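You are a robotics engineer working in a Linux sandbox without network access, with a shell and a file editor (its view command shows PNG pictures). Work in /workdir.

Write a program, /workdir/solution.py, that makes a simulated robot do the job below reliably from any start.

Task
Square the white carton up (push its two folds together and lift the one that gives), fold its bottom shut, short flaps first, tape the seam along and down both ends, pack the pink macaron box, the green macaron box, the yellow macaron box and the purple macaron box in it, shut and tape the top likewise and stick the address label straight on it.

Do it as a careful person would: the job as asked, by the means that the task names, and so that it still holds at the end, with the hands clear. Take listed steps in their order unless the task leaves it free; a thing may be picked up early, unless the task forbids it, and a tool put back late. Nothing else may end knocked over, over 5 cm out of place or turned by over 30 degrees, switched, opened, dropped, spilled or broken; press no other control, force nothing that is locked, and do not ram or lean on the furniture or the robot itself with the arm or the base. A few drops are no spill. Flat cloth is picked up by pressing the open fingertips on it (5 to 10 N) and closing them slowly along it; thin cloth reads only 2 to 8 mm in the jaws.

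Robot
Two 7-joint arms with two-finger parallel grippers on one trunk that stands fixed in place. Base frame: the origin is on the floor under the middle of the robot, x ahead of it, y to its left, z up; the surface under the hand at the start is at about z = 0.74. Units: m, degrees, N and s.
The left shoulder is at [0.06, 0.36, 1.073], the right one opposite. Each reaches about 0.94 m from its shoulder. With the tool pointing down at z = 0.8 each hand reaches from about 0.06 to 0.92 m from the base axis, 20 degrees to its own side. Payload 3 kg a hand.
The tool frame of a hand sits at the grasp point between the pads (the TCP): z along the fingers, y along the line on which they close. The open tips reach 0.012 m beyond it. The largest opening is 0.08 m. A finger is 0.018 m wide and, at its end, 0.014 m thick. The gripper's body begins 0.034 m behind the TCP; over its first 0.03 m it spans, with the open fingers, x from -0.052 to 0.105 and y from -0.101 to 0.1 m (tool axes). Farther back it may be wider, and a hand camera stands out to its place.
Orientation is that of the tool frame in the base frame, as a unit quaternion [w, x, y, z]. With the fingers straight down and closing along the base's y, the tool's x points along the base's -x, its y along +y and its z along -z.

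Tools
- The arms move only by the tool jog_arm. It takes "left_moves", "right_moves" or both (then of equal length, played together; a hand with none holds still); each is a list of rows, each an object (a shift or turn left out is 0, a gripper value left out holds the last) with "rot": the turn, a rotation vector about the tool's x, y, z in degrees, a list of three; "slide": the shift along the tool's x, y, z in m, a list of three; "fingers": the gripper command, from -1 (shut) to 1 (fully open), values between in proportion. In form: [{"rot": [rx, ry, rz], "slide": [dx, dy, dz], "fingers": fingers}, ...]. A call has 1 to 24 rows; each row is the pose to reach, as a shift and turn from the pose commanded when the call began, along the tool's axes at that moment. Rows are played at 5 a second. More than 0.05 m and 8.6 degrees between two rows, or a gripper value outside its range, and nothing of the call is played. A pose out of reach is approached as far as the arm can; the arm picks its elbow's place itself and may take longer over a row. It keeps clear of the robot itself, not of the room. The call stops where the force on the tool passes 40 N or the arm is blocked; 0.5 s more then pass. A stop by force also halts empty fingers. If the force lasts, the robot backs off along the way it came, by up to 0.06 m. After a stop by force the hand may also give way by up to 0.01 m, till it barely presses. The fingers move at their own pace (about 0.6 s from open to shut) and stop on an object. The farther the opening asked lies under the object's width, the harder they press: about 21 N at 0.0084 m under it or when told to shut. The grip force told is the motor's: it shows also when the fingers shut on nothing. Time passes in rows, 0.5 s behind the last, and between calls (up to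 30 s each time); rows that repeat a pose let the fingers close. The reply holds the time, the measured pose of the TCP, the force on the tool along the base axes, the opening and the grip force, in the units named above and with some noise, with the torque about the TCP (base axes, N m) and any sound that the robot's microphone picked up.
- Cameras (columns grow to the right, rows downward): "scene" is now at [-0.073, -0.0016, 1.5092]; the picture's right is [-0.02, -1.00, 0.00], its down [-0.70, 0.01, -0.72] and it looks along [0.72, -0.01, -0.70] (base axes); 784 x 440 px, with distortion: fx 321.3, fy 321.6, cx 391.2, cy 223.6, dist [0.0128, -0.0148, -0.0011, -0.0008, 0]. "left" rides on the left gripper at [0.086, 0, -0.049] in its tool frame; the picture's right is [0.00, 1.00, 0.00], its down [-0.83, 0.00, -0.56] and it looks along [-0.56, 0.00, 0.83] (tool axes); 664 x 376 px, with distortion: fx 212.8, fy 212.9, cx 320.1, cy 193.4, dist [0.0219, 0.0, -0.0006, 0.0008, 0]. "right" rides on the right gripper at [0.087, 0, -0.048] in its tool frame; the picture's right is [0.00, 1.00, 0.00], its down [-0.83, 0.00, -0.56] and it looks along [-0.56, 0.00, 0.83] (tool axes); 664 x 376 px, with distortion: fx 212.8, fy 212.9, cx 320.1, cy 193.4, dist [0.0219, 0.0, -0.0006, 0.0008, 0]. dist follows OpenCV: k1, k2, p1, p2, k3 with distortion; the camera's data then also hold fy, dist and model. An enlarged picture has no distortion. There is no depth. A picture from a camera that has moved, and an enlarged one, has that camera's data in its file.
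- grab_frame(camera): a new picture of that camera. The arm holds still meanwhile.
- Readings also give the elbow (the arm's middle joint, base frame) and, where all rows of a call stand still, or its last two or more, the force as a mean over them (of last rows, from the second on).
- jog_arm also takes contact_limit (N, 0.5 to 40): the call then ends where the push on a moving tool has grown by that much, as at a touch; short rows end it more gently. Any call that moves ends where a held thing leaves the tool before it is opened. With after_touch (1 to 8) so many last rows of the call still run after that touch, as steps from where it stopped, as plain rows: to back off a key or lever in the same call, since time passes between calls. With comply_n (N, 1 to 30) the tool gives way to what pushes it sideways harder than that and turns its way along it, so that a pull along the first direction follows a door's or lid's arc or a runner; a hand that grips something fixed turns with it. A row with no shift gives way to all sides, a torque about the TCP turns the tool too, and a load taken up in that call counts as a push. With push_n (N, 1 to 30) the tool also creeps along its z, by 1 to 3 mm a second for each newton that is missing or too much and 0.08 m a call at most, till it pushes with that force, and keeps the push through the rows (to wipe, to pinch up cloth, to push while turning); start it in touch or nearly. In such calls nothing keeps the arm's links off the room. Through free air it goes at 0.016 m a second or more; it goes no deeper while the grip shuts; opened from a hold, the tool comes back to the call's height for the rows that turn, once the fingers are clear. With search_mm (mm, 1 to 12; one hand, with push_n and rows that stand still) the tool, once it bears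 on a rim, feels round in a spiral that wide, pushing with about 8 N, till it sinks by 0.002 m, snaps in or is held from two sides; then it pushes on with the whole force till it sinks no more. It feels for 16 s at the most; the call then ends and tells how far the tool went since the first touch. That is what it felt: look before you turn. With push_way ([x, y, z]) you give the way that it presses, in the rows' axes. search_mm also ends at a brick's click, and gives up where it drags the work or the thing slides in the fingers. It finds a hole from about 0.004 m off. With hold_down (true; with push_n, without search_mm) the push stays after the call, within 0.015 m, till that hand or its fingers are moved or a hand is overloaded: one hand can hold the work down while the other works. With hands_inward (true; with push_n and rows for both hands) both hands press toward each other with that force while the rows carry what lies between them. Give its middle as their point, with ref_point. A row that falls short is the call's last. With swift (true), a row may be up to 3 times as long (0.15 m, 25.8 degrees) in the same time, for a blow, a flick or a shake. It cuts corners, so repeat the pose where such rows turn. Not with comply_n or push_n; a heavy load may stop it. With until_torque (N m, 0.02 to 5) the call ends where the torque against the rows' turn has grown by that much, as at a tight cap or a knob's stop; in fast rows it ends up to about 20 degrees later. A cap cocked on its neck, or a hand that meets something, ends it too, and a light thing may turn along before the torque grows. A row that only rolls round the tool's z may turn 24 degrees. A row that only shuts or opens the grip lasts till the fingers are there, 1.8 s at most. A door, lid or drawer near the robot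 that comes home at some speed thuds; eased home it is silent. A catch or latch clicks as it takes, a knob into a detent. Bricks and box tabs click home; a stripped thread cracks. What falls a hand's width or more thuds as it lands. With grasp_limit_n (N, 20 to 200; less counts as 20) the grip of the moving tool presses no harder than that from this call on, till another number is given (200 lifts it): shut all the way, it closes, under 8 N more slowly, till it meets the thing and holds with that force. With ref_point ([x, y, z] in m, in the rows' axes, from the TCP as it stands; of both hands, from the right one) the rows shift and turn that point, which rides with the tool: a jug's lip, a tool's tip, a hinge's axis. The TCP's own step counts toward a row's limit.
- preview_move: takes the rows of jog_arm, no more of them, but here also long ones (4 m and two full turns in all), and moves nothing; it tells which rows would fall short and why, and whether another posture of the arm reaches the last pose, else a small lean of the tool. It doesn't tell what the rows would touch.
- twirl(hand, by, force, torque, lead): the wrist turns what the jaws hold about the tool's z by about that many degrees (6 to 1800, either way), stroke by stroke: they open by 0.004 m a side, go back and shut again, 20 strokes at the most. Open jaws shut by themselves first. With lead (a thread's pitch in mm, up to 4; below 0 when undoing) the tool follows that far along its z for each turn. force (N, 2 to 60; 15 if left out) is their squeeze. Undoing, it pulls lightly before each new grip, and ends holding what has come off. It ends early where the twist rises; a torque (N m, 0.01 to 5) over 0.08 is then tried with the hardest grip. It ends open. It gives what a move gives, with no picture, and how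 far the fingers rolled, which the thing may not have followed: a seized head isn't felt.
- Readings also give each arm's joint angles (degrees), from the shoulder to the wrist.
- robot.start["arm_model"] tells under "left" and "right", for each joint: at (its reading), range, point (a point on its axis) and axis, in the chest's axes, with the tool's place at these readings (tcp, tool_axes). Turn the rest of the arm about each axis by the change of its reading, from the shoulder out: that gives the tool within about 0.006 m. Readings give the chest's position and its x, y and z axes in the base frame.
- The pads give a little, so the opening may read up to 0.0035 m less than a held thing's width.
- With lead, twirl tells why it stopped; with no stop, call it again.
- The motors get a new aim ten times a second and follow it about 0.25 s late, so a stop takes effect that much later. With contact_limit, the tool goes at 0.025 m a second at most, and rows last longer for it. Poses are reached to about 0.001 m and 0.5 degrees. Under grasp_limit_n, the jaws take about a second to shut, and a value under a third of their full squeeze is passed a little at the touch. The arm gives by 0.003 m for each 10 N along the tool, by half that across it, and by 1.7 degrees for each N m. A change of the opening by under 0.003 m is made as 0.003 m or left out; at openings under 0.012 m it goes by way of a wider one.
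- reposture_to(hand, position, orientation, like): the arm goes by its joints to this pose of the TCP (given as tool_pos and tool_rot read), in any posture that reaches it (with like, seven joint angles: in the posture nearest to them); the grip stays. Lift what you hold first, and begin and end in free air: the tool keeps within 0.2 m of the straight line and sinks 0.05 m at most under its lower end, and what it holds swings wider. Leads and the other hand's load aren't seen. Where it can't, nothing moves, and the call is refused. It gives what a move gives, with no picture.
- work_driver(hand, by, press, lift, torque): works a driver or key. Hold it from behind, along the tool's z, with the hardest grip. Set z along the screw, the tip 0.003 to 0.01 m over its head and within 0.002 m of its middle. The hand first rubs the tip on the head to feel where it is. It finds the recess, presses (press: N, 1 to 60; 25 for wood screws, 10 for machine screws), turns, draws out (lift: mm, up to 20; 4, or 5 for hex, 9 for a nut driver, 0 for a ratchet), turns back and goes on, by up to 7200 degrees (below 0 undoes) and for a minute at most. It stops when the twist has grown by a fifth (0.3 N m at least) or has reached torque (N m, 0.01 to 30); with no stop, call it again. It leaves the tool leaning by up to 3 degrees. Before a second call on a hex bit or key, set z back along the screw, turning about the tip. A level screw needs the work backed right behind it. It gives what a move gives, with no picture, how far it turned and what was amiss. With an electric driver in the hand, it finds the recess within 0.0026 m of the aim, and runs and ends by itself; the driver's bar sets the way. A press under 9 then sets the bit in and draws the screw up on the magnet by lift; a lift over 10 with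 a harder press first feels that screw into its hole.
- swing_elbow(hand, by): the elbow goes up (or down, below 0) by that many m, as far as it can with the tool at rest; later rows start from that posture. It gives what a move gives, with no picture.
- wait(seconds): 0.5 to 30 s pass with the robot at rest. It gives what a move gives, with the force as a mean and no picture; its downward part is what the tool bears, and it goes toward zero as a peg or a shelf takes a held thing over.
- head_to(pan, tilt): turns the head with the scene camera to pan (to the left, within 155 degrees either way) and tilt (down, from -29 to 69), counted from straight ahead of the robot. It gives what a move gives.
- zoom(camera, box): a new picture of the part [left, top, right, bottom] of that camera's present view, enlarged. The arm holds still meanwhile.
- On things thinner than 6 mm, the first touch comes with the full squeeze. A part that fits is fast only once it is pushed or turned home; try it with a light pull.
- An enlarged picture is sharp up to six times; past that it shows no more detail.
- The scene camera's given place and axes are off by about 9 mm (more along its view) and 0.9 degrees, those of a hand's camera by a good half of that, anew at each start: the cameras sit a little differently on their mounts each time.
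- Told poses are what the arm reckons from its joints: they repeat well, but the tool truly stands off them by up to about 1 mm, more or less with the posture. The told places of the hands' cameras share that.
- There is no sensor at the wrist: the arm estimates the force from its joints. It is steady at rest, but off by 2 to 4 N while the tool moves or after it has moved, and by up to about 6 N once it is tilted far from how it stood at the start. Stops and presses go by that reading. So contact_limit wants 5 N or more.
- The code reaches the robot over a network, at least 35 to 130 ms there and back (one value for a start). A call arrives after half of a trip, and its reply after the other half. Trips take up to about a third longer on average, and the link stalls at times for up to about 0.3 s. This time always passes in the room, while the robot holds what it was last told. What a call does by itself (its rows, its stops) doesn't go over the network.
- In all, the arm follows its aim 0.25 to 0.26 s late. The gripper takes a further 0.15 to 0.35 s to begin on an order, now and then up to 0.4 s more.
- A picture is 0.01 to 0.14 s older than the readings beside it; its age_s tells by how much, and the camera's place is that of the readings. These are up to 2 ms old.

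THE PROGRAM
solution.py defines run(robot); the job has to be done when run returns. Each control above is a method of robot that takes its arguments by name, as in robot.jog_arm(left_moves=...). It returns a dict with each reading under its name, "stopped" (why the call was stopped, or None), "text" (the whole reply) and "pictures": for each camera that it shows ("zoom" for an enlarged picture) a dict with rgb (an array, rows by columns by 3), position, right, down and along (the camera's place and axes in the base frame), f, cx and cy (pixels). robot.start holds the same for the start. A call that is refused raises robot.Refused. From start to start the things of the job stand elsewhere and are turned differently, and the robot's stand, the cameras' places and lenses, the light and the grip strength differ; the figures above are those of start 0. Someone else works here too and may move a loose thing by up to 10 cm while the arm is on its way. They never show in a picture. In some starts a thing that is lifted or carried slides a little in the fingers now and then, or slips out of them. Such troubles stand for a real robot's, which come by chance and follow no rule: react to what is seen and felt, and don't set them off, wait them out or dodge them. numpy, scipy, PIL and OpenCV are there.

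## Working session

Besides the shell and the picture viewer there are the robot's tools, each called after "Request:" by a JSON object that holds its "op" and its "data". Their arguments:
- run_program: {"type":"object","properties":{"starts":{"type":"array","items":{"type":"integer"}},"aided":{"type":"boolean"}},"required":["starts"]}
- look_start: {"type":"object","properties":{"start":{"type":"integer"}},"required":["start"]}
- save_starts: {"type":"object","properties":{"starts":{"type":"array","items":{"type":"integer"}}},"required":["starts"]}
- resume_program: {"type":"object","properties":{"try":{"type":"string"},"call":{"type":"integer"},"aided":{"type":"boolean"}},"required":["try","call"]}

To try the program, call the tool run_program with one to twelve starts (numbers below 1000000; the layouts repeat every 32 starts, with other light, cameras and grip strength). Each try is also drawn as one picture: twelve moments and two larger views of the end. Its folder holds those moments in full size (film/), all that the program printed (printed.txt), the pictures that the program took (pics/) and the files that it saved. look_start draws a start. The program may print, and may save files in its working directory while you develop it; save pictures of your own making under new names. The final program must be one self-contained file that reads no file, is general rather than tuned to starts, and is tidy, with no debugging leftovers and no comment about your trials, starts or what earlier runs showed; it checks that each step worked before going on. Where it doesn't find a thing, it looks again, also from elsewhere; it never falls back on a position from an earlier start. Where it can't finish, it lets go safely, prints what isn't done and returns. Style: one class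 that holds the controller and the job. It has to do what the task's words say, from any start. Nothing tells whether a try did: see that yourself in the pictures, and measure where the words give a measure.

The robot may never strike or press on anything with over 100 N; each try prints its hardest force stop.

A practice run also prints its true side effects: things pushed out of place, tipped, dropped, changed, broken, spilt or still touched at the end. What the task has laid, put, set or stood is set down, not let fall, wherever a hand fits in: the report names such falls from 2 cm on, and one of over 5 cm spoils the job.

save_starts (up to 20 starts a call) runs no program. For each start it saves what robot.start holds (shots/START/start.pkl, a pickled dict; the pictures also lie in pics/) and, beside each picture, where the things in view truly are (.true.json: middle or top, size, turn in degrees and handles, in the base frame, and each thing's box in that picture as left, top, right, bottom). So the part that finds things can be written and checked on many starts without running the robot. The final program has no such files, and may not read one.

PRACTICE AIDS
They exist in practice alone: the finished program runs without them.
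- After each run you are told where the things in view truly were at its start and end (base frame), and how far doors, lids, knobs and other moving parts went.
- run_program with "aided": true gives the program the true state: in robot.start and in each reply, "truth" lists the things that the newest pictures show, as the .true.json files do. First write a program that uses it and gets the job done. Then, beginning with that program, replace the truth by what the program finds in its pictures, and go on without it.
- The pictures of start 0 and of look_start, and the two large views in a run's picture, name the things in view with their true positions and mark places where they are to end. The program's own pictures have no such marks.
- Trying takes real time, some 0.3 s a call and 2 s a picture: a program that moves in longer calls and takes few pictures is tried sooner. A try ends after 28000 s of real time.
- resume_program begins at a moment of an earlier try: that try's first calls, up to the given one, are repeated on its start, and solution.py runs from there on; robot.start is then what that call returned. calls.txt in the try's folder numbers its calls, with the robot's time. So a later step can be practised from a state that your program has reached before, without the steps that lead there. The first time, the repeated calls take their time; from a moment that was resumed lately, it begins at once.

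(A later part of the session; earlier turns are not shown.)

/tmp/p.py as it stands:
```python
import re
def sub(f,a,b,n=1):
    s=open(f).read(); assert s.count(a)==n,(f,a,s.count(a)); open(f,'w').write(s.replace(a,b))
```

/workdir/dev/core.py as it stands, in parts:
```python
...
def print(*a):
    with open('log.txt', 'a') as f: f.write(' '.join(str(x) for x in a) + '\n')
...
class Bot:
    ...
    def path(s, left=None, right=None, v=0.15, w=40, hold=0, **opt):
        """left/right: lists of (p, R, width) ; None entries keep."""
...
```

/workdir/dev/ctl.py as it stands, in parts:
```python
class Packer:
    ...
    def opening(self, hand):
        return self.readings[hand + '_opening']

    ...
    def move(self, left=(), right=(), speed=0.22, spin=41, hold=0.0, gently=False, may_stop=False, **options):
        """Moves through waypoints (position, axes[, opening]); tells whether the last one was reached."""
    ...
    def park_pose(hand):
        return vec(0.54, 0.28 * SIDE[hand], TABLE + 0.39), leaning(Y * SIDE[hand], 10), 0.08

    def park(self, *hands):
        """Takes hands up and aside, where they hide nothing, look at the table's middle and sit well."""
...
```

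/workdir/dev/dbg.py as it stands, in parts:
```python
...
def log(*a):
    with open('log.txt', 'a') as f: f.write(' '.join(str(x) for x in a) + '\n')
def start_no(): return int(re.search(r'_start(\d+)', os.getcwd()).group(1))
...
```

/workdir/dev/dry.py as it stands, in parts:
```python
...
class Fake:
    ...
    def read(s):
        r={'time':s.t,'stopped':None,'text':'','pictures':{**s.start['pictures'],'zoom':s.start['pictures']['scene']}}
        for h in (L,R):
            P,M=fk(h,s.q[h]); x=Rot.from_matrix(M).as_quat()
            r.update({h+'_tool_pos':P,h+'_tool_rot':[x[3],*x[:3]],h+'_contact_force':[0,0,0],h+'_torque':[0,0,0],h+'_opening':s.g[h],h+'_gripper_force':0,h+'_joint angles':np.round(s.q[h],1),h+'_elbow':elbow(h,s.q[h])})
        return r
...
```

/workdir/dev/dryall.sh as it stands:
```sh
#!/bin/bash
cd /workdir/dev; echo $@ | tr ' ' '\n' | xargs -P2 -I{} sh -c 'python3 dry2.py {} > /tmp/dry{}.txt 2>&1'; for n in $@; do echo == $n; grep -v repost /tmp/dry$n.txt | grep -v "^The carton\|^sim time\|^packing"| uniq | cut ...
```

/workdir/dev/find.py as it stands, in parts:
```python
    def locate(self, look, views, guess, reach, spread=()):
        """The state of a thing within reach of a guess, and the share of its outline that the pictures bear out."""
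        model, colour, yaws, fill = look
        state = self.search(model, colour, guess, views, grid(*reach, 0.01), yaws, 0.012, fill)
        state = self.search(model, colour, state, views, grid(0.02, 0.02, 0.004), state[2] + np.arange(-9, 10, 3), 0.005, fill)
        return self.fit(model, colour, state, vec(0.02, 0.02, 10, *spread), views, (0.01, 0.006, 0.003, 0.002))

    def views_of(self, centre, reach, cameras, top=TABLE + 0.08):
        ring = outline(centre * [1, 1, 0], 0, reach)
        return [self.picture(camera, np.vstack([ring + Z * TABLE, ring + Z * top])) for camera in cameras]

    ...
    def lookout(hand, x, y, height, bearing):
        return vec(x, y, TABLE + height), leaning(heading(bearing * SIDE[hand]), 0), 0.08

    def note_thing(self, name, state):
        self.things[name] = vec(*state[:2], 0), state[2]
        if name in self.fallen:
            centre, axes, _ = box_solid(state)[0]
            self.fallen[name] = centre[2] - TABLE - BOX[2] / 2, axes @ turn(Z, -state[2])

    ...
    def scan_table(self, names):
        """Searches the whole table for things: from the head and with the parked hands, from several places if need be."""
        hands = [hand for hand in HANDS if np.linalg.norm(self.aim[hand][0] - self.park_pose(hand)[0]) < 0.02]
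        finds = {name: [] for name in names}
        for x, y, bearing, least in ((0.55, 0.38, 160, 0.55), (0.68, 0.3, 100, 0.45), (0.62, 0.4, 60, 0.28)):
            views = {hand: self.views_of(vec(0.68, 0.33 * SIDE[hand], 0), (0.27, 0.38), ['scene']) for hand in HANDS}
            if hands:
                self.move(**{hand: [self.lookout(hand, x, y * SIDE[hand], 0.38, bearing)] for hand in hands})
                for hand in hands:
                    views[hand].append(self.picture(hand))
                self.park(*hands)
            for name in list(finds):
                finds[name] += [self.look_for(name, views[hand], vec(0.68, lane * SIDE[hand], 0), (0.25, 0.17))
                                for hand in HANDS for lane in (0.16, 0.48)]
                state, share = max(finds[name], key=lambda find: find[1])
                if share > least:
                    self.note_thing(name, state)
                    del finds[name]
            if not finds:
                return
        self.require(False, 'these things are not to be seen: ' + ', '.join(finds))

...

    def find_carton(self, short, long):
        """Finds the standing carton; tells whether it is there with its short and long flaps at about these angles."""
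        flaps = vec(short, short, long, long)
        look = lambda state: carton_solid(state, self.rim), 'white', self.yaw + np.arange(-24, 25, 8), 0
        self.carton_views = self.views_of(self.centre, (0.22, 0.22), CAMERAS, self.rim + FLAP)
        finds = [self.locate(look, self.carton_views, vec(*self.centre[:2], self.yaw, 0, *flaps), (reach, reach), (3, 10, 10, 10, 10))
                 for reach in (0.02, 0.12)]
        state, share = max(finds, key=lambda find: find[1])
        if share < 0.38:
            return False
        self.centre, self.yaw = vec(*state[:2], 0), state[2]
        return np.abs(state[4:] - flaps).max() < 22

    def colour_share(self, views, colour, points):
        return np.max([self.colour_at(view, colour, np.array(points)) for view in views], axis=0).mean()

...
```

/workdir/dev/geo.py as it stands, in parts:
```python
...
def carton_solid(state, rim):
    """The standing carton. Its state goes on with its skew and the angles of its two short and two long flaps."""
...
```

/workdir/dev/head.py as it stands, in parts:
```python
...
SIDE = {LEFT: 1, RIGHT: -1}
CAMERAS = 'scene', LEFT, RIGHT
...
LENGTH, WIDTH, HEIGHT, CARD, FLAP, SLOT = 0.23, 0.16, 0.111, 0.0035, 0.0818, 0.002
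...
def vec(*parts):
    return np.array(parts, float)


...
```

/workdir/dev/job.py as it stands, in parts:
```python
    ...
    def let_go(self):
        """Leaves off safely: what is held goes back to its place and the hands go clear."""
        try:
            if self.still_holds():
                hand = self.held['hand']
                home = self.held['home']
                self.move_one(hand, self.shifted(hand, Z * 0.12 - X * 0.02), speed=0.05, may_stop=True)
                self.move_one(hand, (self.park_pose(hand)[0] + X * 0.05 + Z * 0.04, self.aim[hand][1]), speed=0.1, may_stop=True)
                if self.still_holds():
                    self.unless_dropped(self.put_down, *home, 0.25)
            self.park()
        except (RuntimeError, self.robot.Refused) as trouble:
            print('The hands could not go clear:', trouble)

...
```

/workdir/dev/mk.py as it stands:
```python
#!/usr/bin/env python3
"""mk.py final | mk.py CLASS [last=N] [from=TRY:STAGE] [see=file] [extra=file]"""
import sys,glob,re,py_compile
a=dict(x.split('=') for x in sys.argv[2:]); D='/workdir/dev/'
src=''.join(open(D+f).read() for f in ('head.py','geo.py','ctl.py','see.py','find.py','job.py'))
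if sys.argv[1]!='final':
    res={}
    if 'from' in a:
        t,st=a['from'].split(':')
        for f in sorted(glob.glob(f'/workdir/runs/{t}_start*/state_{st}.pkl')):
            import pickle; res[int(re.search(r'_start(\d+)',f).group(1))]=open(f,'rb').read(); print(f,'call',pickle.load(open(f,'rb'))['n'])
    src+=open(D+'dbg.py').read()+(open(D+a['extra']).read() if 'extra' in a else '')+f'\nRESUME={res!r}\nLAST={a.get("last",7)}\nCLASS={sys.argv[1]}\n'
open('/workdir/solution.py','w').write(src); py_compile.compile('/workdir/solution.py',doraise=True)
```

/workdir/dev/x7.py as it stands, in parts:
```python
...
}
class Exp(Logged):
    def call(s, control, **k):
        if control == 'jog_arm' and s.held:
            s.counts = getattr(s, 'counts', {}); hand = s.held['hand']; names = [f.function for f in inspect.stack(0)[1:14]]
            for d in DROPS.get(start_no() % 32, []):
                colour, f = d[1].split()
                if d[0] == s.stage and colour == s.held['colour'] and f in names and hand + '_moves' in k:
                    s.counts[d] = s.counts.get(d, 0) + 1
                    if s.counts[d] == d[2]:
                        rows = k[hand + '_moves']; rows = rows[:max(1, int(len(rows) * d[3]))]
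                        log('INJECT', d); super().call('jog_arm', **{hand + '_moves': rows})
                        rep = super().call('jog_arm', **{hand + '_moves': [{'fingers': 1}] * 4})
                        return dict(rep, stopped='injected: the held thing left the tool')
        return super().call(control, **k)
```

View /workdir/runs/045_start61/film.png

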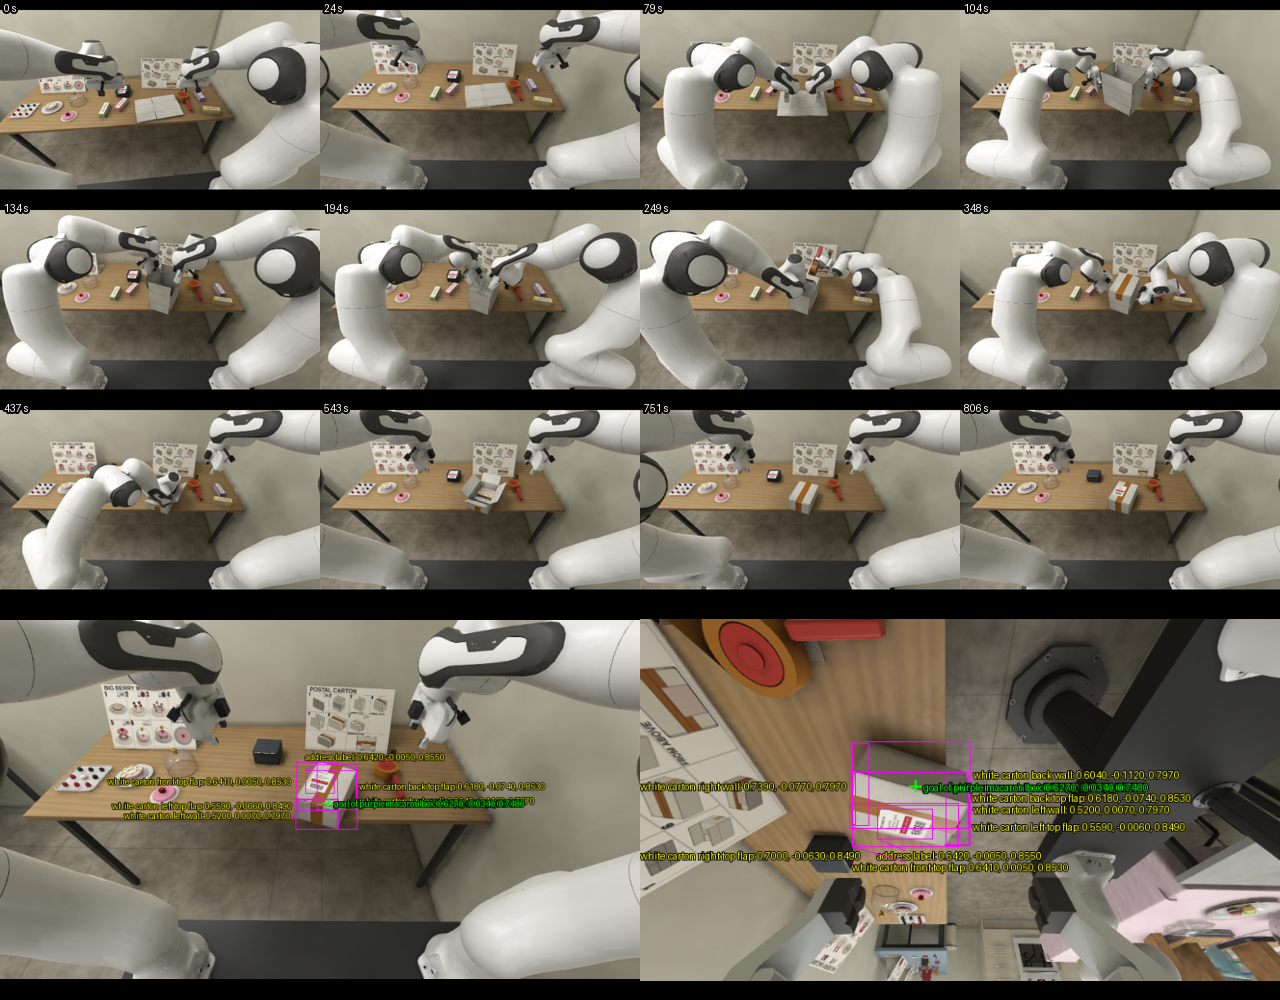

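```bash
cd /workdir/runs; grep -n "sight yellow\|scan yellow\|carton False\|carton True\|share tape\|=== stage\|held \[" 041_start21/log.txt | cut -c1-170 | sed -n '14,70p'; awk '/=== stage 6/,/=== stage 7/' 041_start21/log.txt | grep -v "feel_for\|^  " | sed 's/F\[[^]]*\]//g; s/ | .*//' | awk '{print $1,$2,$3}' | uniq -f2 | tr '\n' ' ' | cut -c1-2500
```

```text
117:  held [3.7 2.1] 0.89
123:  carton True 0.44 [-3 90 88 87 92] moved [-1  1] 0 err [0 0] -0.5
124:  share tape 0.000
133:  held [3.2 3. ] 0.90
139:  held [ 1.1 -0.2] 0.36
143:  held [3.2 2.7] 0.88
150:  carton True 0.45 [-3 90 85 90 92] moved [0 0] 0 err [1 0] -0.4
151:  share tape 0.000
160:  held [3.5 2.3] 0.90
166:  held [2.4 0.2] 0.35
168:  held [ 2.8 -2.1] 0.68
184:  held [3.5 5.4] 0.27
203:  held [-1.6 -0.2] 0.42
218:  held [9.2 6.5] 0.43
242:  held [3.4 4.3] 0.90
248:  carton True 0.60 [-3 90 89 89 91] moved [7 2] 3 err [2 1] -0.1
249:  share tape 0.921
250:  share tape 0.982
252:=== stage 3 after call 276 t=487 wall=1232
261:  carton True 0.65 [ 3  0  3 -1  2] moved [ 1 -1] -1 err [1 0] -0.9
262:=== stage 4 after call 287 t=514 wall=1269
277:  carton True 0.62 [  2 -53 -55 -46 -46] moved [4 3] -2 err [0 1] -0.4
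283:  held [0.9 0. ] 0.98
287:  held [2.  0.5] 0.94
293:  carton True 0.64 [  2 -53 -55 -46 -46] moved [0 0] 0 err [1 1] -0.3
300:  held [1.6 0.5] 1.00
304:  held [0.9 0.9] 0.84
310:  carton True 0.62 [  2 -53 -55 -46 -45] moved [0 0] 0 err [0 0] -0.4
313:  sight yellow ['right'] False 0.26 moved [0 0] err [-1 -1] 1
317:  scan yellow [ 0.543 -0.4  ] 65 err [-1 -1] 1 edge 0.4460000000000001 0.8460000000000001 -0.5379999999999997
319:  carton True 0.63 [  2 -53 -55 -46 -45] moved [0 0] 0 err [0 0] -0.4
321:  sight yellow ['scene'] True 1.00 moved [-1  0] err [-2 -1] 0
323:  sight yellow ['right'] False 0.26 moved [0 0] err [-2 -1] 0
329:  scan yellow [ 0.542 -0.4  ] 64 err [-2 -1] 0 edge 0.4460000000000001 0.8460000000000001 -0.5379999999999997
331:  carton True 0.62 [  2 -53 -55 -46 -45] moved [0 0] 0 err [0 0] -0.4
333:  sight yellow ['scene'] True 1.00 moved [0 0] err [-2 -1] -0
335:  sight yellow ['right'] False 0.26 moved [0 0] err [-2 -1] -0
339:  scan yellow [ 0.543 -0.4  ] 65 err [-1 -1] 1 edge 0.4460000000000001 0.8460000000000001 -0.5379999999999997
341:  carton True 0.62 [  2 -53 -55 -46 -45] moved [0 0] 0 err [0 0] -0.4
343:  sight yellow ['scene'] True 1.00 moved [-1  0] err [-2 -1] 0
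345:  sight yellow ['right'] True 0.82 moved [2 1] err [0 0] -0
349:  held [ 0.7 -0.1] 0.74
353:  held [ 0.4 -0.3] 0.93
359:  carton True 0.62 [  2 -53 -56 -46 -46] moved [0 0] 0 err [0 0] -0.4
366:  held [3.3 0.2] 0.75
370:  held [ 3.7 -0.5] 0.78
377:  carton True 0.61 [  2 -53 -55 -46 -45] moved [2 0] 0 err [1 0] -0.4
379:=== stage 5 after call 425 t=735 wall=1640
392:  carton True 0.64 [  2  72  71 -13 -12] moved [1 1] 0 err [0 0] -0.5
406:  carton True 0.72 [ 2 90 87 53 52] moved [0 1] 0 err [0 0] -0.5
407:=== stage 6 after call 456 t=805 wall=1763
415:  held [1.9 0.8] 0.86
421:  held [ 1.1 -1.3] 0.36
425:  held [3.5 1.9] 0.91
431:  carton False 0.50 [  3  90  93  92 115] moved [0 0] 0 err [1 0] -0.6
432:  carton True 0.68 [ 2 90 87 52 53] moved [0 0] 0 err [0 0] -0.5
441:  held [0.8 1.1] 0.89
=== stage 6 #457 t810 hold_seam:1024<tape_seam:1156 #458 t812 hold_seam:1026<tape_seam:1156 #459 t816 take_gun:994<tape_seam:1157 #461 t818 take_gun:997<tape_seam:1157 #462 t819 take_gun:998<tape_seam:1157 #463 t820 take_hold:654<take_gun:998 #465 t824 lift_gun:1013<use_gun:1130 #466 t827 lift_gun:1014<use_gun:1130 #467 t832 use_gun:1131<unless_dropped:694 #468 t833 take_posture:369<use_gun:1132 #469 t836 use_gun:1133<unless_dropped:694 #471 t838 use_gun:1136<unless_dropped:694 #472 t843 put_down:716<use_gun:1137 #475 t848 put_down:719<use_gun:1137 #476 t851 put_down:722<use_gun:1137 #477 t853 release:709<put_down:726 #478 t854 release:711<put_down:726 #479 t858 park:361<tape_seam:1159 #487 t866 hold_seam:1024<tape_seam:1156 #488 t868 hold_seam:1026<tape_seam:1156 #489 t872 take_gun:994<tape_seam:1157 #491 t874 take_gun:997<tape_seam:1157 #492 t875 take_gun:998<tape_seam:1157 #493 t876 take_hold:654<take_gun:998 #495 t880 lift_gun:1013<use_gun:1130 #496 t883 lift_gun:1014<use_gun:1130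 #497 t888 use_gun:1131<unless_dropped:694 #498 t889 take_posture:369<use_gun:1132 #499 t892 use_gun:1133<unless_dropped:694 #501 t894 use_gun:1136<unless_dropped:694 #502 t899 put_down:716<use_gun:1137 #505 t904 put_down:719<use_gun:1137 #506 t906 put_down:722<use_gun:1137 #507 t908 release:709<put_down:726 #508 t910 release:711<put_down:726 #509 t913 park:361<tape_seam:1159 #514 t919 hold_seam:1024<tape_seam:1156 #515 t921 hold_seam:1026<tape_seam:1156 #516 t925 take_gun:994<tape_seam:1157 #518 t927 take_gun:997<tape_seam:1157 #519 t928 take_gun:998<tape_seam:1157 #520 t930 take_hold:654<take_gun:998 #522 t933 lift_gun:1013<use_gun:1130 #523 t936 lift_gun:1014<use_gun:1130 #524 t941 use_gun:1131<unless_dropped:694 #525 t943 take_posture:369<use_gun:1132 #526 t945 use_gun:1133<unless_dropped:694 #528 t947 use_gun:1136<unless_dropped:694 #529 t953 put_down:716<use_gun:1137 #532 t958 put_down:719<use_gun:1137 #533 t960 put_down:722<use_gun:1137 #534 t962 release:709<put_down:726 #535 t964 release:711<put_down:726 #536 t967 park:361<tape_seam:1159 #544 t975 hold_seam:1024<tape_seam:1156 #545 t976 hold_seam:1026<tape_seam:1156 #546 t980 take_gun:994<tape_seam:1157 #548 t982 take_gun:997<tape_seam:1157 #549 t983 take_gun:998<tape_seam:1157 #550 t984 take_hold:654<take_gun:998 #552 t988 lift_gun:1013<use_gun:1130 #553 t991 lift_gun:1014<use_gun:1130 #554 t996 use_gun:1131<unless_dropped:694 #555 t998 take_posture:369<use_gun:1132 #556 t1000 use_gun:1133<unless_dropped:694 #558 t100
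```

```bash
cd /workdir/runs; cat > ../dev/shares.py <<'E'
import glob,re,sys,collections
S=collections.defaultdict(list)
for f in sorted(sum((glob.glob(f'/workdir/runs/{r}_*/log.txt') for r in sys.argv[1:]),[])):
    n=f.split('/')[3][4:].replace('start',''); stage=''; last=''
    for l in open(f):
        if l.startswith('=== stage'): stage=l.split()[2]
        if l.startswith('#'): last=l.split()[2].split(':')[0]
        if m:=re.match(r'  sight (\w+) (.*?) (True|False) ([\d.]+)',l):
            S['sight %s %s'%(m[1] if m[1] in('flat','gun','label') else 'box',re.sub(r"\W+",' ',m[2]) if 'scene' in m[2] else 'hand')+(' gone' if m[1]=='label' and m[3]=='False' else '')].append((float(m[4]),n))
        if m:=re.match(r'  carton (True|False) ([\d.]+)',l): S['carton st'+stage].append((float(m[2]),n+m[1][0]))
        if m:=re.match(r'  held \[.*\] ([\d.]+)',l): S['held %s %s'%('gun' if stage in '26' else 'box',last)].append((float(m[1]),n))
        if m:=re.match(r'  share (\w+) ([\d.]+)',l): S['share '+('tape' if m[1]=='tape' else 'box')].append((float(m[2]),n))
        if m:=re.match(r'  stripe (\S+) ([\d.]+)',l): S['stripe '+last].append((float(m[2]),n+':'+m[1][:4]))
for k,v in sorted(S.items()):
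    v.sort(); print(k,len(v),'low',v[:4],'med',v[len(v)//2][0],'max',v[-1][0])
E
python3 ../dev/shares.py 043 045
```

```text
carton st0 18 low [(0.56, '38T'), (0.57, '30T'), (0.57, '37T'), (0.59, '35T')] med 0.63 max 0.73
carton st1 34 low [(0.48, '30T'), (0.51, '38T'), (0.53, '33T'), (0.53, '39T')] med 0.6 max 0.67
carton st2 17 low [(0.46, '33T'), (0.5, '39T'), (0.52, '31T'), (0.53, '30T')] med 0.56 max 0.64
carton st3 17 low [(0.6, '33T'), (0.61, '28T'), (0.61, '39T'), (0.62, '32T')] med 0.65 max 0.76
carton st4 92 low [(0.55, '39T'), (0.57, '39T'), (0.57, '39T'), (0.57, '61T')] med 0.65 max 0.69
carton st5 30 low [(0.52, '39T'), (0.58, '38T'), (0.59, '37T'), (0.61, '35T')] med 0.65 max 0.71
carton st6 16 low [(0.44, '49T'), (0.55, '39T'), (0.58, '33T'), (0.6, '30T')] med 0.66 max 0.72
carton st7 15 low [(0.54, '39T'), (0.57, '33T'), (0.58, '30T'), (0.62, '38T')] med 0.66 max 0.72
held box lower_into_carton 64 low [(0.53, '39'), (0.66, '28'), (0.66, '33'), (0.68, '61')] med 0.83 max 1.0
held box put_down 1 low [(0.81, '38')] med 0.81 max 0.81
held box take_hold 72 low [(0.68, '35'), (0.69, '28'), (0.7, '39'), (0.71, '61')] med 0.95 max 1.0
held gun lay_strip 32 low [(0.61, '80'), (0.64, '80'), (0.79, '34'), (0.79, '39')] med 0.89 max 0.99
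held gun put_down 32 low [(0.84, '37'), (0.85, '80'), (0.86, '39'), (0.87, '39')] med 0.91 max 0.95
held gun roll_tape 68 low [(0.75, '80'), (0.78, '28'), (0.78, '80'), (0.79, '28')] med 0.86 max 0.96
held gun take_hold 33 low [(0.84, '37'), (0.87, '36'), (0.88, '28'), (0.88, '34')] med 0.91 max 0.98
held gun use_gun 32 low [(0.76, '28'), (0.78, '28'), (0.78, '80'), (0.79, '34')] med 0.88 max 0.95
share box 75 low [(0.0, '27'), (0.001, '49'), (0.002, '26'), (0.002, '38')] med 0.081 max 0.166
share tape 65 low [(0.0, '49'), (0.891, '34'), (0.932, '34'), (0.933, '34')] med 0.979 max 0.999
sight box  scene  20 low [(0.83, '37'), (0.87, '80'), (0.89, '48'), (0.89, '61')] med 1.0 max 1.0
sight box hand 77 low [(0.61, '27'), (0.82, '39'), (0.82, '61'), (0.84, '80')] med 0.97 max 1.0
sight flat  scene  55 low [(0.5, '35'), (0.5, '38'), (0.51, '36'), (0.51, '80')] med 0.99 max 1.0
sight flat  scene left right  37 low [(0.6, '38'), (0.65, '39'), (0.65, '49'), (0.68, '26')] med 0.78 max 0.85
sight gun  scene  33 low [(0.87, '49'), (0.92, '30'), (0.93, '35'), (0.93, '37')] med 0.97 max 1.0
sight gun hand 33 low [(0.88, '32'), (0.88, '49'), (0.9, '38'), (0.9, '49')] med 0.95 max 1.0
sight label  scene right  15 low [(0.71, '35'), (0.72, '49'), (0.76, '39'), (0.82, '30')] med 0.98 max 1.0
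sight label  scene right  gone 15 low [(0.05, '61'), (0.07, '31'), (0.14, '28'), (0.16, '27')] med 0.22 max 0.23
stripe park 15 low [(0.79, '39:0.64'), (0.92, '26:-0.0'), (0.92, '35:-0.8'), (0.93, '33:-0.3')] med 0.95 max 0.98
stripe stick_label 15 low [(0.48, '26:0.05'), (0.48, '36:0.61'), (0.5, '28:-0.1'), (0.5, '31:0.63')] med 0.5 max 0.72
```

```bash
cd /workdir/dev; cp find.py find_045.bak; python3 - <<'E'
import sys; sys.path.insert(0,'/tmp')
from p import sub
sub('find.py','''        hands = [hand for hand in HANDS if np.linalg.norm(self.aim[hand][0] - self.park_pose(hand)[0]) < 0.02]
        finds = {name: [] for name in names}
''','''        hands, finds = self.idle_hands(), {name: [] for name in names}
''')
sub('find.py','''    def note_thing(self, name, state):''','''    def idle_hands(self):
        return [hand for hand in HANDS if np.linalg.norm(self.aim[hand][0] - self.park_pose(hand)[0]) < 0.02 and self.opening(hand) > 0.07]

    def note_thing(self, name, state):''')
s=open('find.py').read(); a=s.index('    def find_carton('); b=s.index('    def colour_share(')
s=s[:a]+'''    def sight_carton(self, flaps):
        """The state of the standing carton, if enough of it shows from where the cameras are."""
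        look = lambda state: carton_solid(state, self.rim), 'white', self.yaw + np.arange(-24, 25, 8), 0
        self.carton_views = self.views_of(self.centre, (0.22, 0.22), CAMERAS, self.rim + FLAP)
        finds = [self.locate(look, self.carton_views, vec(*self.centre[:2], self.yaw, 0, *flaps), (reach, reach), (3, 10, 10, 10, 10))
                 for reach in (0.02, 0.12)]
        state, share = max(finds, key=lambda find: find[1])
        return state if share > 0.38 else None

    def find_carton(self, short, long):
        """Finds the standing carton; tells whether it is there with its short and long flaps at about these angles."""
        flaps, hands = vec(short, short, long, long), self.idle_hands()
        state = self.sight_carton(flaps)
        for ahead, bearing in ((0.04, 60), (-0.08, 130)):
            if state is None and hands:
                x, y, _ = self.centre
                self.move(**{hand: [self.lookout(hand, x + ahead, y + 0.26 * SIDE[hand], 0.38, bearing)] for hand in hands})
                state = self.sight_carton(flaps)
                self.park(*hands)
        if state is None:
            return False
        self.centre, self.yaw = vec(*state[:2], 0), state[2]
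        return np.abs(state[4:] - flaps).max() < 22

'''+s[b:]; open('find.py','w').write(s)
sub('job.py','''            except (RuntimeError, self.robot.Refused) as trouble:
                self.let_go()''','''            except Exception as trouble:
                self.let_go()''')
sub('job.py','''        except (RuntimeError, self.robot.Refused) as trouble:
            print('The hands''','''        except Exception as trouble:
            print('The hands''')
open('x8.py','w').write('''
class Exp(Logged):
    def sight_carton(s, flaps):
        st = super().sight_carton(flaps); s.nl = getattr(s, 'nl', 0) + 1
        if start_no() in (40, 44):
            log('  forced look', s.nl % 3, '%.2f' % max(f[1] for f in s.shares[-2:]), st)
            if s.nl % 3: return None
        return st
''')
E
./mk.py Logged; ./dryall.sh 12 | cut -c1-200; ./mk.py Exp extra=x8.py
```

```text
== 12
taping at [0.5464 0.0135 0.    ]
5 shut_long_flap:987<shut_long_flaps:1004 LINK (0.041, 9, 24, 26) [ 227. -289. 1344.]
5 shut_long_flap:988<shut_long_flaps:1004 LINK (0.043, 0, 24, 26) [ 230. -289. 1343.]
5 shut_long_flaps:1005<fold_top:1021 LINK (0.044, 0, 24, 26) [ 230. -289. 1343.]
taping at [0.507 0.036 0.   ]
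7 stick_label:1498<<module>:59 LINK (0.052, 9, 16, 26) [ 237. -254. 1326.]
```

Request:
{"op": "run_program", "data": {"starts": [40,41,42,43,44,45,46,47,64,52,53]}}

```text
start 40: the program ran to its end; ended at 961 s after 567 calls; force stops 0; side effects: none; picture: runs/046_start40/film.png
truly, at the start (base frame, m): white carton middle [0.709, 0.001, 0.742], turned -86.0 degrees; pink macaron box middle [0.535, 0.394, 0.762], turned 100.0 degrees; white carton inside top [0.659, -0.003, 0.823], turned -86.0 degrees; green macaron box middle [0.739, 0.284, 0.762], turned 70.0 degrees; yellow macaron box middle [0.61, -0.595, 0.762], turned -164.0 degrees; purple macaron box middle [0.681, -0.473, 0.762], turned 0.0 degrees; address label middle [0.843, 0.246, 0.815], turned -94.0 degrees; red tape gun middle [0.64, -0.333, 0.769], turned -15.0 degrees; white carton back bottom flap middle [0.625, -0.166, 0.751], turned to 0.0 degrees (shut 90.0, open 0.0); white carton left bottom flap middle [0.614, 0.029, 0.748], turned to 0.0 degrees (shut 90.0, open 0.0); white carton back wall middle [0.721, -0.158, 0.751], turned to 178.0 degrees (shut 90.0, open 0.0); white carton front bottom flap middle [0.612, -0.006, 0.742], turned to 0.0 degrees (shut 90.0, open 0.0); white carton left wall middle [0.706, 0.036, 0.748], turned to 2.0 degrees (shut 90.0, open 0.0); white carton back top flap middle [0.817, -0.151, 0.751], turned to 0.0 degrees (shut 90.0, open 0.0); white carton left top flap middle [0.798, 0.043, 0.748], turned to 0.0 degrees (shut 90.0, open 0.0); white carton front top flap middle [0.805, 0.009, 0.742], turned to 0.0 degrees (shut 90.0, open 0.0)
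truly, at the end (base frame, m): white carton middle [0.562, 0.093, 0.797], turned -12.0 degrees; pink macaron box middle [0.635, -0.007, 0.77], turned 79.0 degrees; white carton inside top [0.545, 0.013, 0.748], turned -12.0 degrees; green macaron box middle [0.459, 0.028, 0.77], turned 81.0 degrees; purple macaron box middle [0.508, 0.02, 0.769], turned 79.0 degrees; address label middle [0.556, 0.044, 0.855], turned -102.0 degrees; white carton front top flap middle [0.553, 0.054, 0.853], turned to 90.2 degrees (shut 90.0, open 0.0); white carton back top flap middle [0.542, -0.028, 0.853], turned to 89.9 degrees (shut 90.0, open 0.0); white carton left top flap middle [0.473, 0.03, 0.849], turned to 89.9 degrees (shut 90.0, open 0.0); red tape gun middle [0.643, -0.333, 0.769], turned -16.0 degrees; white carton back wall middle [0.534, -0.068, 0.797], turned to 92.4 degrees (shut 90.0, open 0.0); white carton right top flap middle [0.622, -0.005, 0.849], turned to 89.9 degrees (shut 90.0, open 0.0); white carton left wall middle [0.433, 0.037, 0.797], turned to 87.6 degrees (shut 90.0, open 0.0); white carton right wall middle [0.662, -0.012, 0.797], turned to 87.6 degrees (shut 90.0, open 0.0); white carton front bottom flap middle [0.553, 0.054, 0.742], turned to 90.0 degrees (shut 90.0, open 0.0)
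truly, parts that move: white carton back bottom flap turns from 90 (shut) to 0 (open) degrees: 0 at the start, -79 to 90.3 on the way, 90 at the end; white carton left bottom flap turns from 90 (shut) to 0 (open) degrees: 0 at the start, 0 to 119.7 on the way, 89.7 at the end; white carton back wall turns from 90 (shut) to 0 (open) degrees: 178 at the start, 54.1 to 178 on the way, 92.4 at the end; white carton front bottom flap turns from 90 (shut) to 0 (open) degrees: 0 at the start, -77.6 to 90.3 on the way, 90 at the end; white carton left wall turns from 90 (shut) to 0 (open) degrees: 2 at the start, 2 to 125.9 on the way, 87.6 at the end; white carton back top flap turns from 90 (shut) to 0 (open) degrees: 0 at the start, -84.8 to 90.3 on the way, 89.9 at the end; white carton left top flap turns from 90 (shut) to 0 (open) degrees: 0 at the start, -97.4 to 119.2 on the way, 89.9 at the end; white carton front top flap turns from 90 (shut) to 0 (open) degrees: 0 at the start, -84.8 to 90.3 on the way, 90.2 at the end
The carton is packed, taped and labelled.

start 41: the program ran to its end; ended at 807 s after 422 calls; force stops 0; side effects: none; picture: runs/046_start41/film.png
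truly, at the start (base frame, m): white carton middle [0.67, 0.037, 0.742], turned -100.0 degrees; pink macaron box middle [0.524, 0.237, 0.762], turned 9.0 degrees; white carton inside top [0.621, 0.046, 0.823], turned -100.0 degrees; green macaron box middle [0.595, 0.383, 0.762], turned -49.0 degrees; yellow macaron box middle [0.723, -0.567, 0.762], turned -70.0 degrees; purple macaron box middle [0.496, -0.484, 0.762], turned -2.0 degrees; address label middle [0.769, 0.267, 0.815], turned -73.0 degrees; red tape gun middle [0.607, -0.311, 0.769], turned 11.0 degrees; white carton right bottom flap middle [0.545, -0.138, 0.745], turned to -0.0 degrees (shut 90.0, open 0.0); label feeder middle [0.793, 0.275, 0.777], turned -73.0 degrees; white carton back bottom flap middle [0.547, -0.103, 0.751], turned to 0.0 degrees (shut 90.0, open 0.0); white carton left bottom flap middle [0.585, 0.088, 0.748], turned to 0.0 degrees (shut 90.0, open 0.0); white carton back wall middle [0.642, -0.12, 0.751], turned to 178.0 degrees (shut 90.0, open 0.0); white carton left wall middle [0.676, 0.072, 0.748], turned to 2.0 degrees (shut 90.0, open 0.0); white carton front bottom flap middle [0.575, 0.054, 0.742], turned to 0.0 degrees (shut 90.0, open 0.0); white carton back top flap middle [0.737, -0.137, 0.751], turned to 0.0 degrees (shut 90.0, open 0.0)
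truly, at the end (base frame, m): white carton middle [0.506, 0.121, 0.797], turned -12.0 degrees; pink macaron box middle [0.579, 0.025, 0.77], turned -102.0 degrees; white carton inside top [0.489, 0.041, 0.748], turned -12.0 degrees; green macaron box middle [0.406, 0.062, 0.77], turned -102.0 degrees; address label middle [0.501, 0.075, 0.855], turned -102.0 degrees; white carton front top flap middle [0.498, 0.081, 0.853], turned to 90.2 degrees (shut 90.0, open 0.0); red tape gun middle [0.615, -0.314, 0.769], turned 10.0 degrees; white carton left top flap middle [0.418, 0.058, 0.849], turned to 89.9 degrees (shut 90.0, open 0.0); white carton right top flap middle [0.567, 0.023, 0.849], turned to 89.9 degrees (shut 90.0, open 0.0); white carton back top flap middle [0.487, -0.001, 0.853], turned to 89.9 degrees (shut 90.0, open 0.0); white carton back wall middle [0.478, -0.04, 0.797], turned to 92.4 degrees (shut 90.0, open 0.0); white carton left wall middle [0.378, 0.065, 0.797], turned to 87.6 degrees (shut 90.0, open 0.0); white carton right wall middle [0.607, 0.016, 0.797], turned to 87.6 degrees (shut 90.0, open 0.0); label feeder middle [0.793, 0.275, 0.777], turned -73.0 degrees; white carton front bottom flap middle [0.498, 0.081, 0.742], turned to 90.0 degrees (shut 90.0, open 0.0)
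truly, parts that move: white carton right bottom flap turns from 90 (shut) to 0 (open) degrees: -0 at the start, -0 to 122.2 on the way, 89.7 at the end; white carton back bottom flap turns from 90 (shut) to 0 (open) degrees: 0 at the start, -78.4 to 90.3 on the way, 90 at the end; white carton left bottom flap turns from 90 (shut) to 0 (open) degrees: 0 at the start, 0 to 118.6 on the way, 89.7 at the end; white carton back wall turns from 90 (shut) to 0 (open) degrees: 178 at the start, 59.8 to 178 on the way, 92.4 at the end; white carton left wall turns from 90 (shut) to 0 (open) degrees: 2 at the start, 2 to 120.2 on the way, 87.6 at the end; white carton front bottom flap turns from 90 (shut) to 0 (open) degrees: 0 at the start, -79.5 to 90.3 on the way, 90 at the end; white carton back top flap turns from 90 (shut) to 0 (open) degrees: 0 at the start, -86 to 90.3 on the way, 89.9 at the end; white carton right wall turns from 90 (shut) to 0 (open) degrees: 2 at the start, 2 to 120.2 on the way, 87.6 at the end
The carton is packed, taped and labelled.

start 42: the program ran to its end; ended at 796 s after 436 calls; force stops 0; side effects: none; picture: runs/046_start42/film.png
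truly, at the start (base frame, m): white carton middle [0.645, 0.18, 0.742], turned -90.0 degrees; pink macaron box middle [0.64, 0.382, 0.762], turned -63.0 degrees; white carton inside top [0.595, 0.18, 0.823], turned -90.0 degrees; green macaron box middle [0.566, 0.515, 0.762], turned -15.0 degrees; yellow macaron box middle [0.591, -0.398, 0.762], turned 63.0 degrees; purple macaron box middle [0.851, -0.033, 0.762], turned -86.0 degrees; address label middle [0.755, 0.4, 0.815], turned -90.0 degrees; red tape gun middle [0.664, -0.201, 0.769], turned 2.0 degrees; white carton left bottom flap middle [0.553, 0.215, 0.748], turned to 0.0 degrees (shut 90.0, open 0.0); white carton right bottom flap middle [0.553, -0.015, 0.745], turned to -0.0 degrees (shut 90.0, open 0.0); white carton back wall middle [0.645, 0.02, 0.751], turned to 178.0 degrees (shut 90.0, open 0.0); white carton back bottom flap middle [0.549, 0.02, 0.751], turned to 0.0 degrees (shut 90.0, open 0.0); white carton front bottom flap middle [0.549, 0.18, 0.742], turned to 0.0 degrees (shut 90.0, open 0.0); white carton back top flap middle [0.741, 0.02, 0.751], turned to 0.0 degrees (shut 90.0, open 0.0); white carton left wall middle [0.645, 0.215, 0.748], turned to 2.0 degrees (shut 90.0, open 0.0); label feeder middle [0.781, 0.4, 0.777], turned -90.0 degrees
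truly, at the end (base frame, m): white carton middle [0.56, 0.094, 0.797], turned -12.0 degrees; pink macaron box middle [0.631, -0.009, 0.77], turned -102.0 degrees; white carton inside top [0.543, 0.014, 0.748], turned -12.0 degrees; green macaron box middle [0.462, 0.031, 0.77], turned -103.0 degrees; purple macaron box middle [0.508, 0.021, 0.769], turned -103.0 degrees; address label middle [0.556, 0.048, 0.855], turned -103.0 degrees; white carton front top flap middle [0.552, 0.054, 0.853], turned to 90.2 degrees (shut 90.0, open 0.0); white carton back top flap middle [0.541, -0.028, 0.853], turned to 89.9 degrees (shut 90.0, open 0.0); white carton left top flap middle [0.472, 0.031, 0.849], turned to 89.9 degrees (shut 90.0, open 0.0); white carton back wall middle [0.533, -0.067, 0.797], turned to 92.4 degrees (shut 90.0, open 0.0); red tape gun middle [0.666, -0.201, 0.769], turned 1.0 degrees; white carton right top flap middle [0.621, -0.004, 0.849], turned to 89.9 degrees (shut 90.0, open 0.0); white carton left wall middle [0.432, 0.038, 0.797], turned to 87.6 degrees (shut 90.0, open 0.0); white carton right wall middle [0.661, -0.011, 0.797], turned to 87.6 degrees (shut 90.0, open 0.0); label feeder middle [0.781, 0.4, 0.777], turned -90.0 degrees; white carton front bottom flap middle [0.552, 0.054, 0.742], turned to 90.0 degrees (shut 90.0, open 0.0)
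truly, parts that move: white carton left bottom flap turns from 90 (shut) to 0 (open) degrees: 0 at the start, 0 to 119.6 on the way, 89.7 at the end; white carton right bottom flap turns from 90 (shut) to 0 (open) degrees: -0 at the start, -0 to 119.8 on the way, 89.7 at the end; white carton back wall turns from 90 (shut) to 0 (open) degrees: 178 at the start, 54.4 to 178 on the way, 92.4 at the end; white carton back bottom flap turns from 90 (shut) to 0 (open) degrees: 0 at the start, -77.9 to 90.3 on the way, 90 at the end; white carton front bottom flap turns from 90 (shut) to 0 (open) degrees: 0 at the start, -78 to 90.3 on the way, 90 at the end; white carton back top flap turns from 90 (shut) to 0 (open) degrees: 0 at the start, -85.2 to 90.3 on the way, 89.9 at the end; white carton left wall turns from 90 (shut) to 0 (open) degrees: 2 at the start, 2 to 125.6 on the way, 87.6 at the end; white carton left top flap turns from 90 (shut) to 0 (open) degrees: 0 at the start, -99.2 to 121 on the way, 89.9 at the end
The carton is packed, taped and labelled.

start 43: the program ran to its end; ended at 802 s after 420 calls; force stops 0; side effects: none; picture: runs/046_start43/film.png
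truly, at the start (base frame, m): white carton middle [0.645, 0.03, 0.742], turned -90.0 degrees; pink macaron box middle [0.575, 0.212, 0.762], turned 1.0 degrees; white carton inside top [0.595, 0.03, 0.823], turned -90.0 degrees; green macaron box middle [0.63, 0.317, 0.762], turned 36.0 degrees; yellow macaron box middle [0.592, -0.57, 0.762], turned -168.0 degrees; purple macaron box middle [0.776, -0.511, 0.762], turned -175.0 degrees; address label middle [0.755, 0.25, 0.815], turned -90.0 degrees; label feeder middle [0.781, 0.25, 0.777], turned -90.0 degrees; white carton left wall middle [0.645, 0.065, 0.748], turned to 2.0 degrees (shut 90.0, open 0.0); white carton left bottom flap middle [0.553, 0.065, 0.748], turned to 0.0 degrees (shut 90.0, open 0.0); white carton right bottom flap middle [0.553, -0.165, 0.745], turned to -0.0 degrees (shut 90.0, open 0.0); white carton back bottom flap middle [0.549, -0.13, 0.751], turned to 0.0 degrees (shut 90.0, open 0.0); white carton left top flap middle [0.737, 0.065, 0.748], turned to 0.0 degrees (shut 90.0, open 0.0); white carton front bottom flap middle [0.549, 0.03, 0.742], turned to 0.0 degrees (shut 90.0, open 0.0); white carton back wall middle [0.645, -0.13, 0.751], turned to 178.0 degrees (shut 90.0, open 0.0); red tape gun middle [0.664, -0.351, 0.769], turned 2.0 degrees
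truly, at the end (base frame, m): white carton middle [0.566, 0.092, 0.797], turned -12.0 degrees; pink macaron box middle [0.635, -0.008, 0.77], turned 76.0 degrees; white carton inside top [0.549, 0.013, 0.748], turned -12.0 degrees; green macaron box middle [0.465, 0.029, 0.77], turned 79.0 degrees; purple macaron box middle [0.511, 0.021, 0.77], turned -101.0 degrees; address label middle [0.559, 0.046, 0.855], turned -103.0 degrees; white carton front top flap middle [0.558, 0.053, 0.853], turned to 90.2 degrees (shut 90.0, open 0.0); white carton back top flap middle [0.547, -0.029, 0.853], turned to 89.9 degrees (shut 90.0, open 0.0); white carton left top flap middle [0.478, 0.029, 0.849], turned to 89.9 degrees (shut 90.0, open 0.0); white carton back wall middle [0.538, -0.069, 0.797], turned to 92.4 degrees (shut 90.0, open 0.0); red tape gun middle [0.667, -0.352, 0.769], turned 1.0 degrees; white carton right top flap middle [0.626, -0.005, 0.849], turned to 89.9 degrees (shut 90.0, open 0.0); white carton left wall middle [0.438, 0.036, 0.797], turned to 87.6 degrees (shut 90.0, open 0.0); label feeder middle [0.781, 0.25, 0.777], turned -90.0 degrees; white carton right wall middle [0.666, -0.012, 0.797], turned to 87.6 degrees (shut 90.0, open 0.0)
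truly, parts that move: white carton left wall turns from 90 (shut) to 0 (open) degrees: 2 at the start, 2 to 125.7 on the way, 87.6 at the end; white carton left bottom flap turns from 90 (shut) to 0 (open) degrees: 0 at the start, 0 to 120.1 on the way, 89.7 at the end; white carton right bottom flap turns from 90 (shut) to 0 (open) degrees: -0 at the start, -0 to 121.6 on the way, 89.7 at the end; white carton back bottom flap turns from 90 (shut) to 0 (open) degrees: 0 at the start, -78.1 to 90.3 on the way, 90 at the end; white carton left top flap turns from 90 (shut) to 0 (open) degrees: 0 at the start, -100.6 to 120.3 on the way, 89.9 at the end; white carton front bottom flap turns from 90 (shut) to 0 (open) degrees: 0 at the start, -78.5 to 90.3 on the way, 90 at the end; white carton back wall turns from 90 (shut) to 0 (open) degrees: 178 at the start, 54.3 to 178 on the way, 92.4 at the end; white carton right wall turns from 90 (shut) to 0 (open) degrees: 2 at the start, 2 to 125.7 on the way, 87.6 at the end
The carton is packed, taped and labelled.

start 44: the program ran to its end; ended at 482 s after 278 calls; force stops 0; side effects: none; picture: runs/046_start44/film.png
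truly, at the start (base frame, m): white carton middle [0.64, 0.111, 0.742], turned -92.0 degrees; pink macaron box middle [0.496, 0.338, 0.762], turned 34.0 degrees; white carton inside top [0.59, 0.113, 0.823], turned -92.0 degrees; green macaron box middle [0.671, 0.499, 0.762], turned 156.0 degrees; yellow macaron box middle [0.539, -0.418, 0.762], turned -178.0 degrees; purple macaron box middle [0.859, -0.394, 0.762], turned -66.0 degrees; address label middle [0.703, 0.334, 0.815], turned -100.0 degrees; red tape gun middle [0.608, -0.247, 0.769], turned -2.0 degrees; white carton back wall middle [0.634, -0.049, 0.751], turned to 178.0 degrees (shut 90.0, open 0.0); white carton right bottom flap middle [0.54, -0.08, 0.745], turned to -0.0 degrees (shut 90.0, open 0.0); white carton back bottom flap middle [0.538, -0.045, 0.751], turned to 0.0 degrees (shut 90.0, open 0.0); white carton back top flap middle [0.73, -0.052, 0.751], turned to 0.0 degrees (shut 90.0, open 0.0); label feeder middle [0.729, 0.329, 0.777], turned -100.0 degrees; white carton front bottom flap middle [0.543, 0.115, 0.742], turned to 0.0 degrees (shut 90.0, open 0.0); white carton left bottom flap middle [0.549, 0.15, 0.748], turned to 0.0 degrees (shut 90.0, open 0.0); white carton front top flap middle [0.736, 0.107, 0.742], turned to 0.0 degrees (shut 90.0, open 0.0)
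truly, at the end (base frame, m): white carton middle [0.567, 0.093, 0.876], turned 170.0 degrees; pink macaron box middle [0.496, 0.338, 0.762], turned 34.0 degrees; white carton inside top [0.553, 0.012, 0.926], turned 170.0 degrees; green macaron box middle [0.671, 0.499, 0.762], turned 156.0 degrees; yellow macaron box middle [0.539, -0.418, 0.762], turned -178.0 degrees; purple macaron box middle [0.859, -0.394, 0.762], turned -66.0 degrees; address label middle [0.703, 0.334, 0.815], turned -100.0 degrees; white carton front bottom flap middle [0.56, 0.053, 0.932], turned to 90.3 degrees (shut 90.0, open 0.0); white carton back bottom flap middle [0.54, -0.027, 0.932], turned to 90.0 degrees (shut 90.0, open 0.0); white carton back wall middle [0.533, -0.067, 0.876], turned to 92.4 degrees (shut 90.0, open 0.0); white carton right bottom flap middle [0.475, 0.025, 0.928], turned to 90.0 degrees (shut 90.0, open 0.0); white carton left bottom flap middle [0.625, 0.001, 0.928], turned to 90.0 degrees (shut 90.0, open 0.0); red tape gun middle [0.566, -0.281, 0.767], turned 36.0 degrees; white carton right wall middle [0.435, 0.033, 0.876], turned to 87.6 degrees (shut 90.0, open 0.0); white carton left wall middle [0.665, -0.007, 0.876], turned to 87.6 degrees (shut 90.0, open 0.0); white carton front top flap middle [0.567, 0.092, 0.78], turned to 0.9 degrees (shut 90.0, open 0.0)
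truly, parts that move: white carton back wall turns from 90 (shut) to 0 (open) degrees: 178 at the start, 54.3 to 178 on the way, 92.4 at the end; white carton right bottom flap turns from 90 (shut) to 0 (open) degrees: -0 at the start, -0 to 120.4 on the way, 90 at the end; white carton back bottom flap turns from 90 (shut) to 0 (open) degrees: 0 at the start, -78.1 to 90.3 on the way, 90 at the end; white carton back top flap turns from 90 (shut) to 0 (open) degrees: 0 at the start, 0 to 3.2 on the way, 1.4 at the end; white carton front bottom flap turns from 90 (shut) to 0 (open) degrees: 0 at the start, -78.2 to 90.3 on the way, 90.3 at the end; white carton left bottom flap turns from 90 (shut) to 0 (open) degrees: 0 at the start, 0 to 120.6 on the way, 90 at the end; white carton front top flap turns from 90 (shut) to 0 (open) degrees: 0 at the start, -0.6 to 1.4 on the way, 0.9 at the end; white carton left wall turns from 90 (shut) to 0 (open) degrees: 2 at the start, 2 to 125.7 on the way, 87.6 at the end
Stopped because these things are not to be seen: gun. Not done: tape the bottom; turn the carton upright; pack the boxes; fold the top shut; tape the top; stick the label on

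start 45: the program ran to its end; ended at 838 s after 442 calls; force stops 0; side effects: none; picture: runs/046_start45/film.png
truly, at the start (base frame, m): white carton middle [0.695, 0.13, 0.742], turned -90.0 degrees; pink macaron box middle [0.796, 0.456, 0.762], turned -3.0 degrees; white carton inside top [0.645, 0.13, 0.823], turned -90.0 degrees; green macaron box middle [0.658, 0.355, 0.762], turned -176.0 degrees; yellow macaron box middle [0.835, -0.44, 0.762], turned -38.0 degrees; purple macaron box middle [0.728, -0.408, 0.762], turned 88.0 degrees; address label middle [0.805, 0.35, 0.815], turned -90.0 degrees; red tape gun middle [0.714, -0.251, 0.769], turned 2.0 degrees; white carton right bottom flap middle [0.603, -0.065, 0.745], turned to -0.0 degrees (shut 90.0, open 0.0); white carton right wall middle [0.695, -0.065, 0.745], turned to 2.0 degrees (shut 90.0, open 0.0); white carton back bottom flap middle [0.599, -0.03, 0.751], turned to 0.0 degrees (shut 90.0, open 0.0); white carton back wall middle [0.695, -0.03, 0.751], turned to 178.0 degrees (shut 90.0, open 0.0); white carton back top flap middle [0.791, -0.03, 0.751], turned to 0.0 degrees (shut 90.0, open 0.0); rose topped shell middle [0.62, 0.755, 0.76], turned -90.0 degrees; shell saucer middle [0.62, 0.755, 0.742], turned -90.0 degrees; white carton front bottom flap middle [0.599, 0.13, 0.742], turned to 0.0 degrees (shut 90.0, open 0.0)
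truly, at the end (base frame, m): white carton middle [0.595, 0.083, 0.797], turned -13.0 degrees; pink macaron box middle [0.668, -0.014, 0.77], turned -100.0 degrees; green macaron box middle [0.497, 0.021, 0.77], turned 77.0 degrees; address label middle [0.585, 0.036, 0.855], turned -103.0 degrees; white carton front top flap middle [0.586, 0.043, 0.853], turned to 90.2 degrees (shut 90.0, open 0.0); white carton back top flap middle [0.575, -0.038, 0.853], turned to 89.8 degrees (shut 90.0, open 0.0); white carton left top flap middle [0.507, 0.021, 0.849], turned to 89.9 degrees (shut 90.0, open 0.0); white carton back wall middle [0.566, -0.078, 0.797], turned to 92.4 degrees (shut 90.0, open 0.0); white carton right top flap middle [0.655, -0.016, 0.849], turned to 89.9 degrees (shut 90.0, open 0.0); red tape gun middle [0.718, -0.253, 0.769], turned 2.0 degrees; white carton left wall middle [0.467, 0.028, 0.797], turned to 87.6 degrees (shut 90.0, open 0.0); white carton right wall middle [0.695, -0.023, 0.797], turned to 87.6 degrees (shut 90.0, open 0.0)
truly, parts that move: white carton right bottom flap turns from 90 (shut) to 0 (open) degrees: -0 at the start, -0 to 123.4 on the way, 89.7 at the end; white carton right wall turns from 90 (shut) to 0 (open) degrees: 2 at the start, 2 to 125.9 on the way, 87.6 at the end; white carton back bottom flap turns from 90 (shut) to 0 (open) degrees: 0 at the start, -78.2 to 90.3 on the way, 90 at the end; white carton back wall turns from 90 (shut) to 0 (open) degrees: 178 at the start, 54.1 to 178 on the way, 92.4 at the end; white carton back top flap turns from 90 (shut) to 0 (open) degrees: 0 at the start, -85.1 to 90.3 on the way, 89.8 at the end; white carton front bottom flap turns from 90 (shut) to 0 (open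) degrees: 0 at the start, -78.5 to 90.3 on the way, 90 at the end; white carton left bottom flap turns from 90 (shut) to 0 (open) degrees: 0 at the start, 0 to 118.4 on the way, 89.7 at the end; white carton left wall turns from 90 (shut) to 0 (open) degrees: 2 at the start, 2 to 125.9 on the way, 87.6 at the end
The carton is packed, taped and labelled.

start 46: the program ran to its end; ended at 758 s after 418 calls; force stops 0; side effects: none; picture: runs/046_start46/film.png
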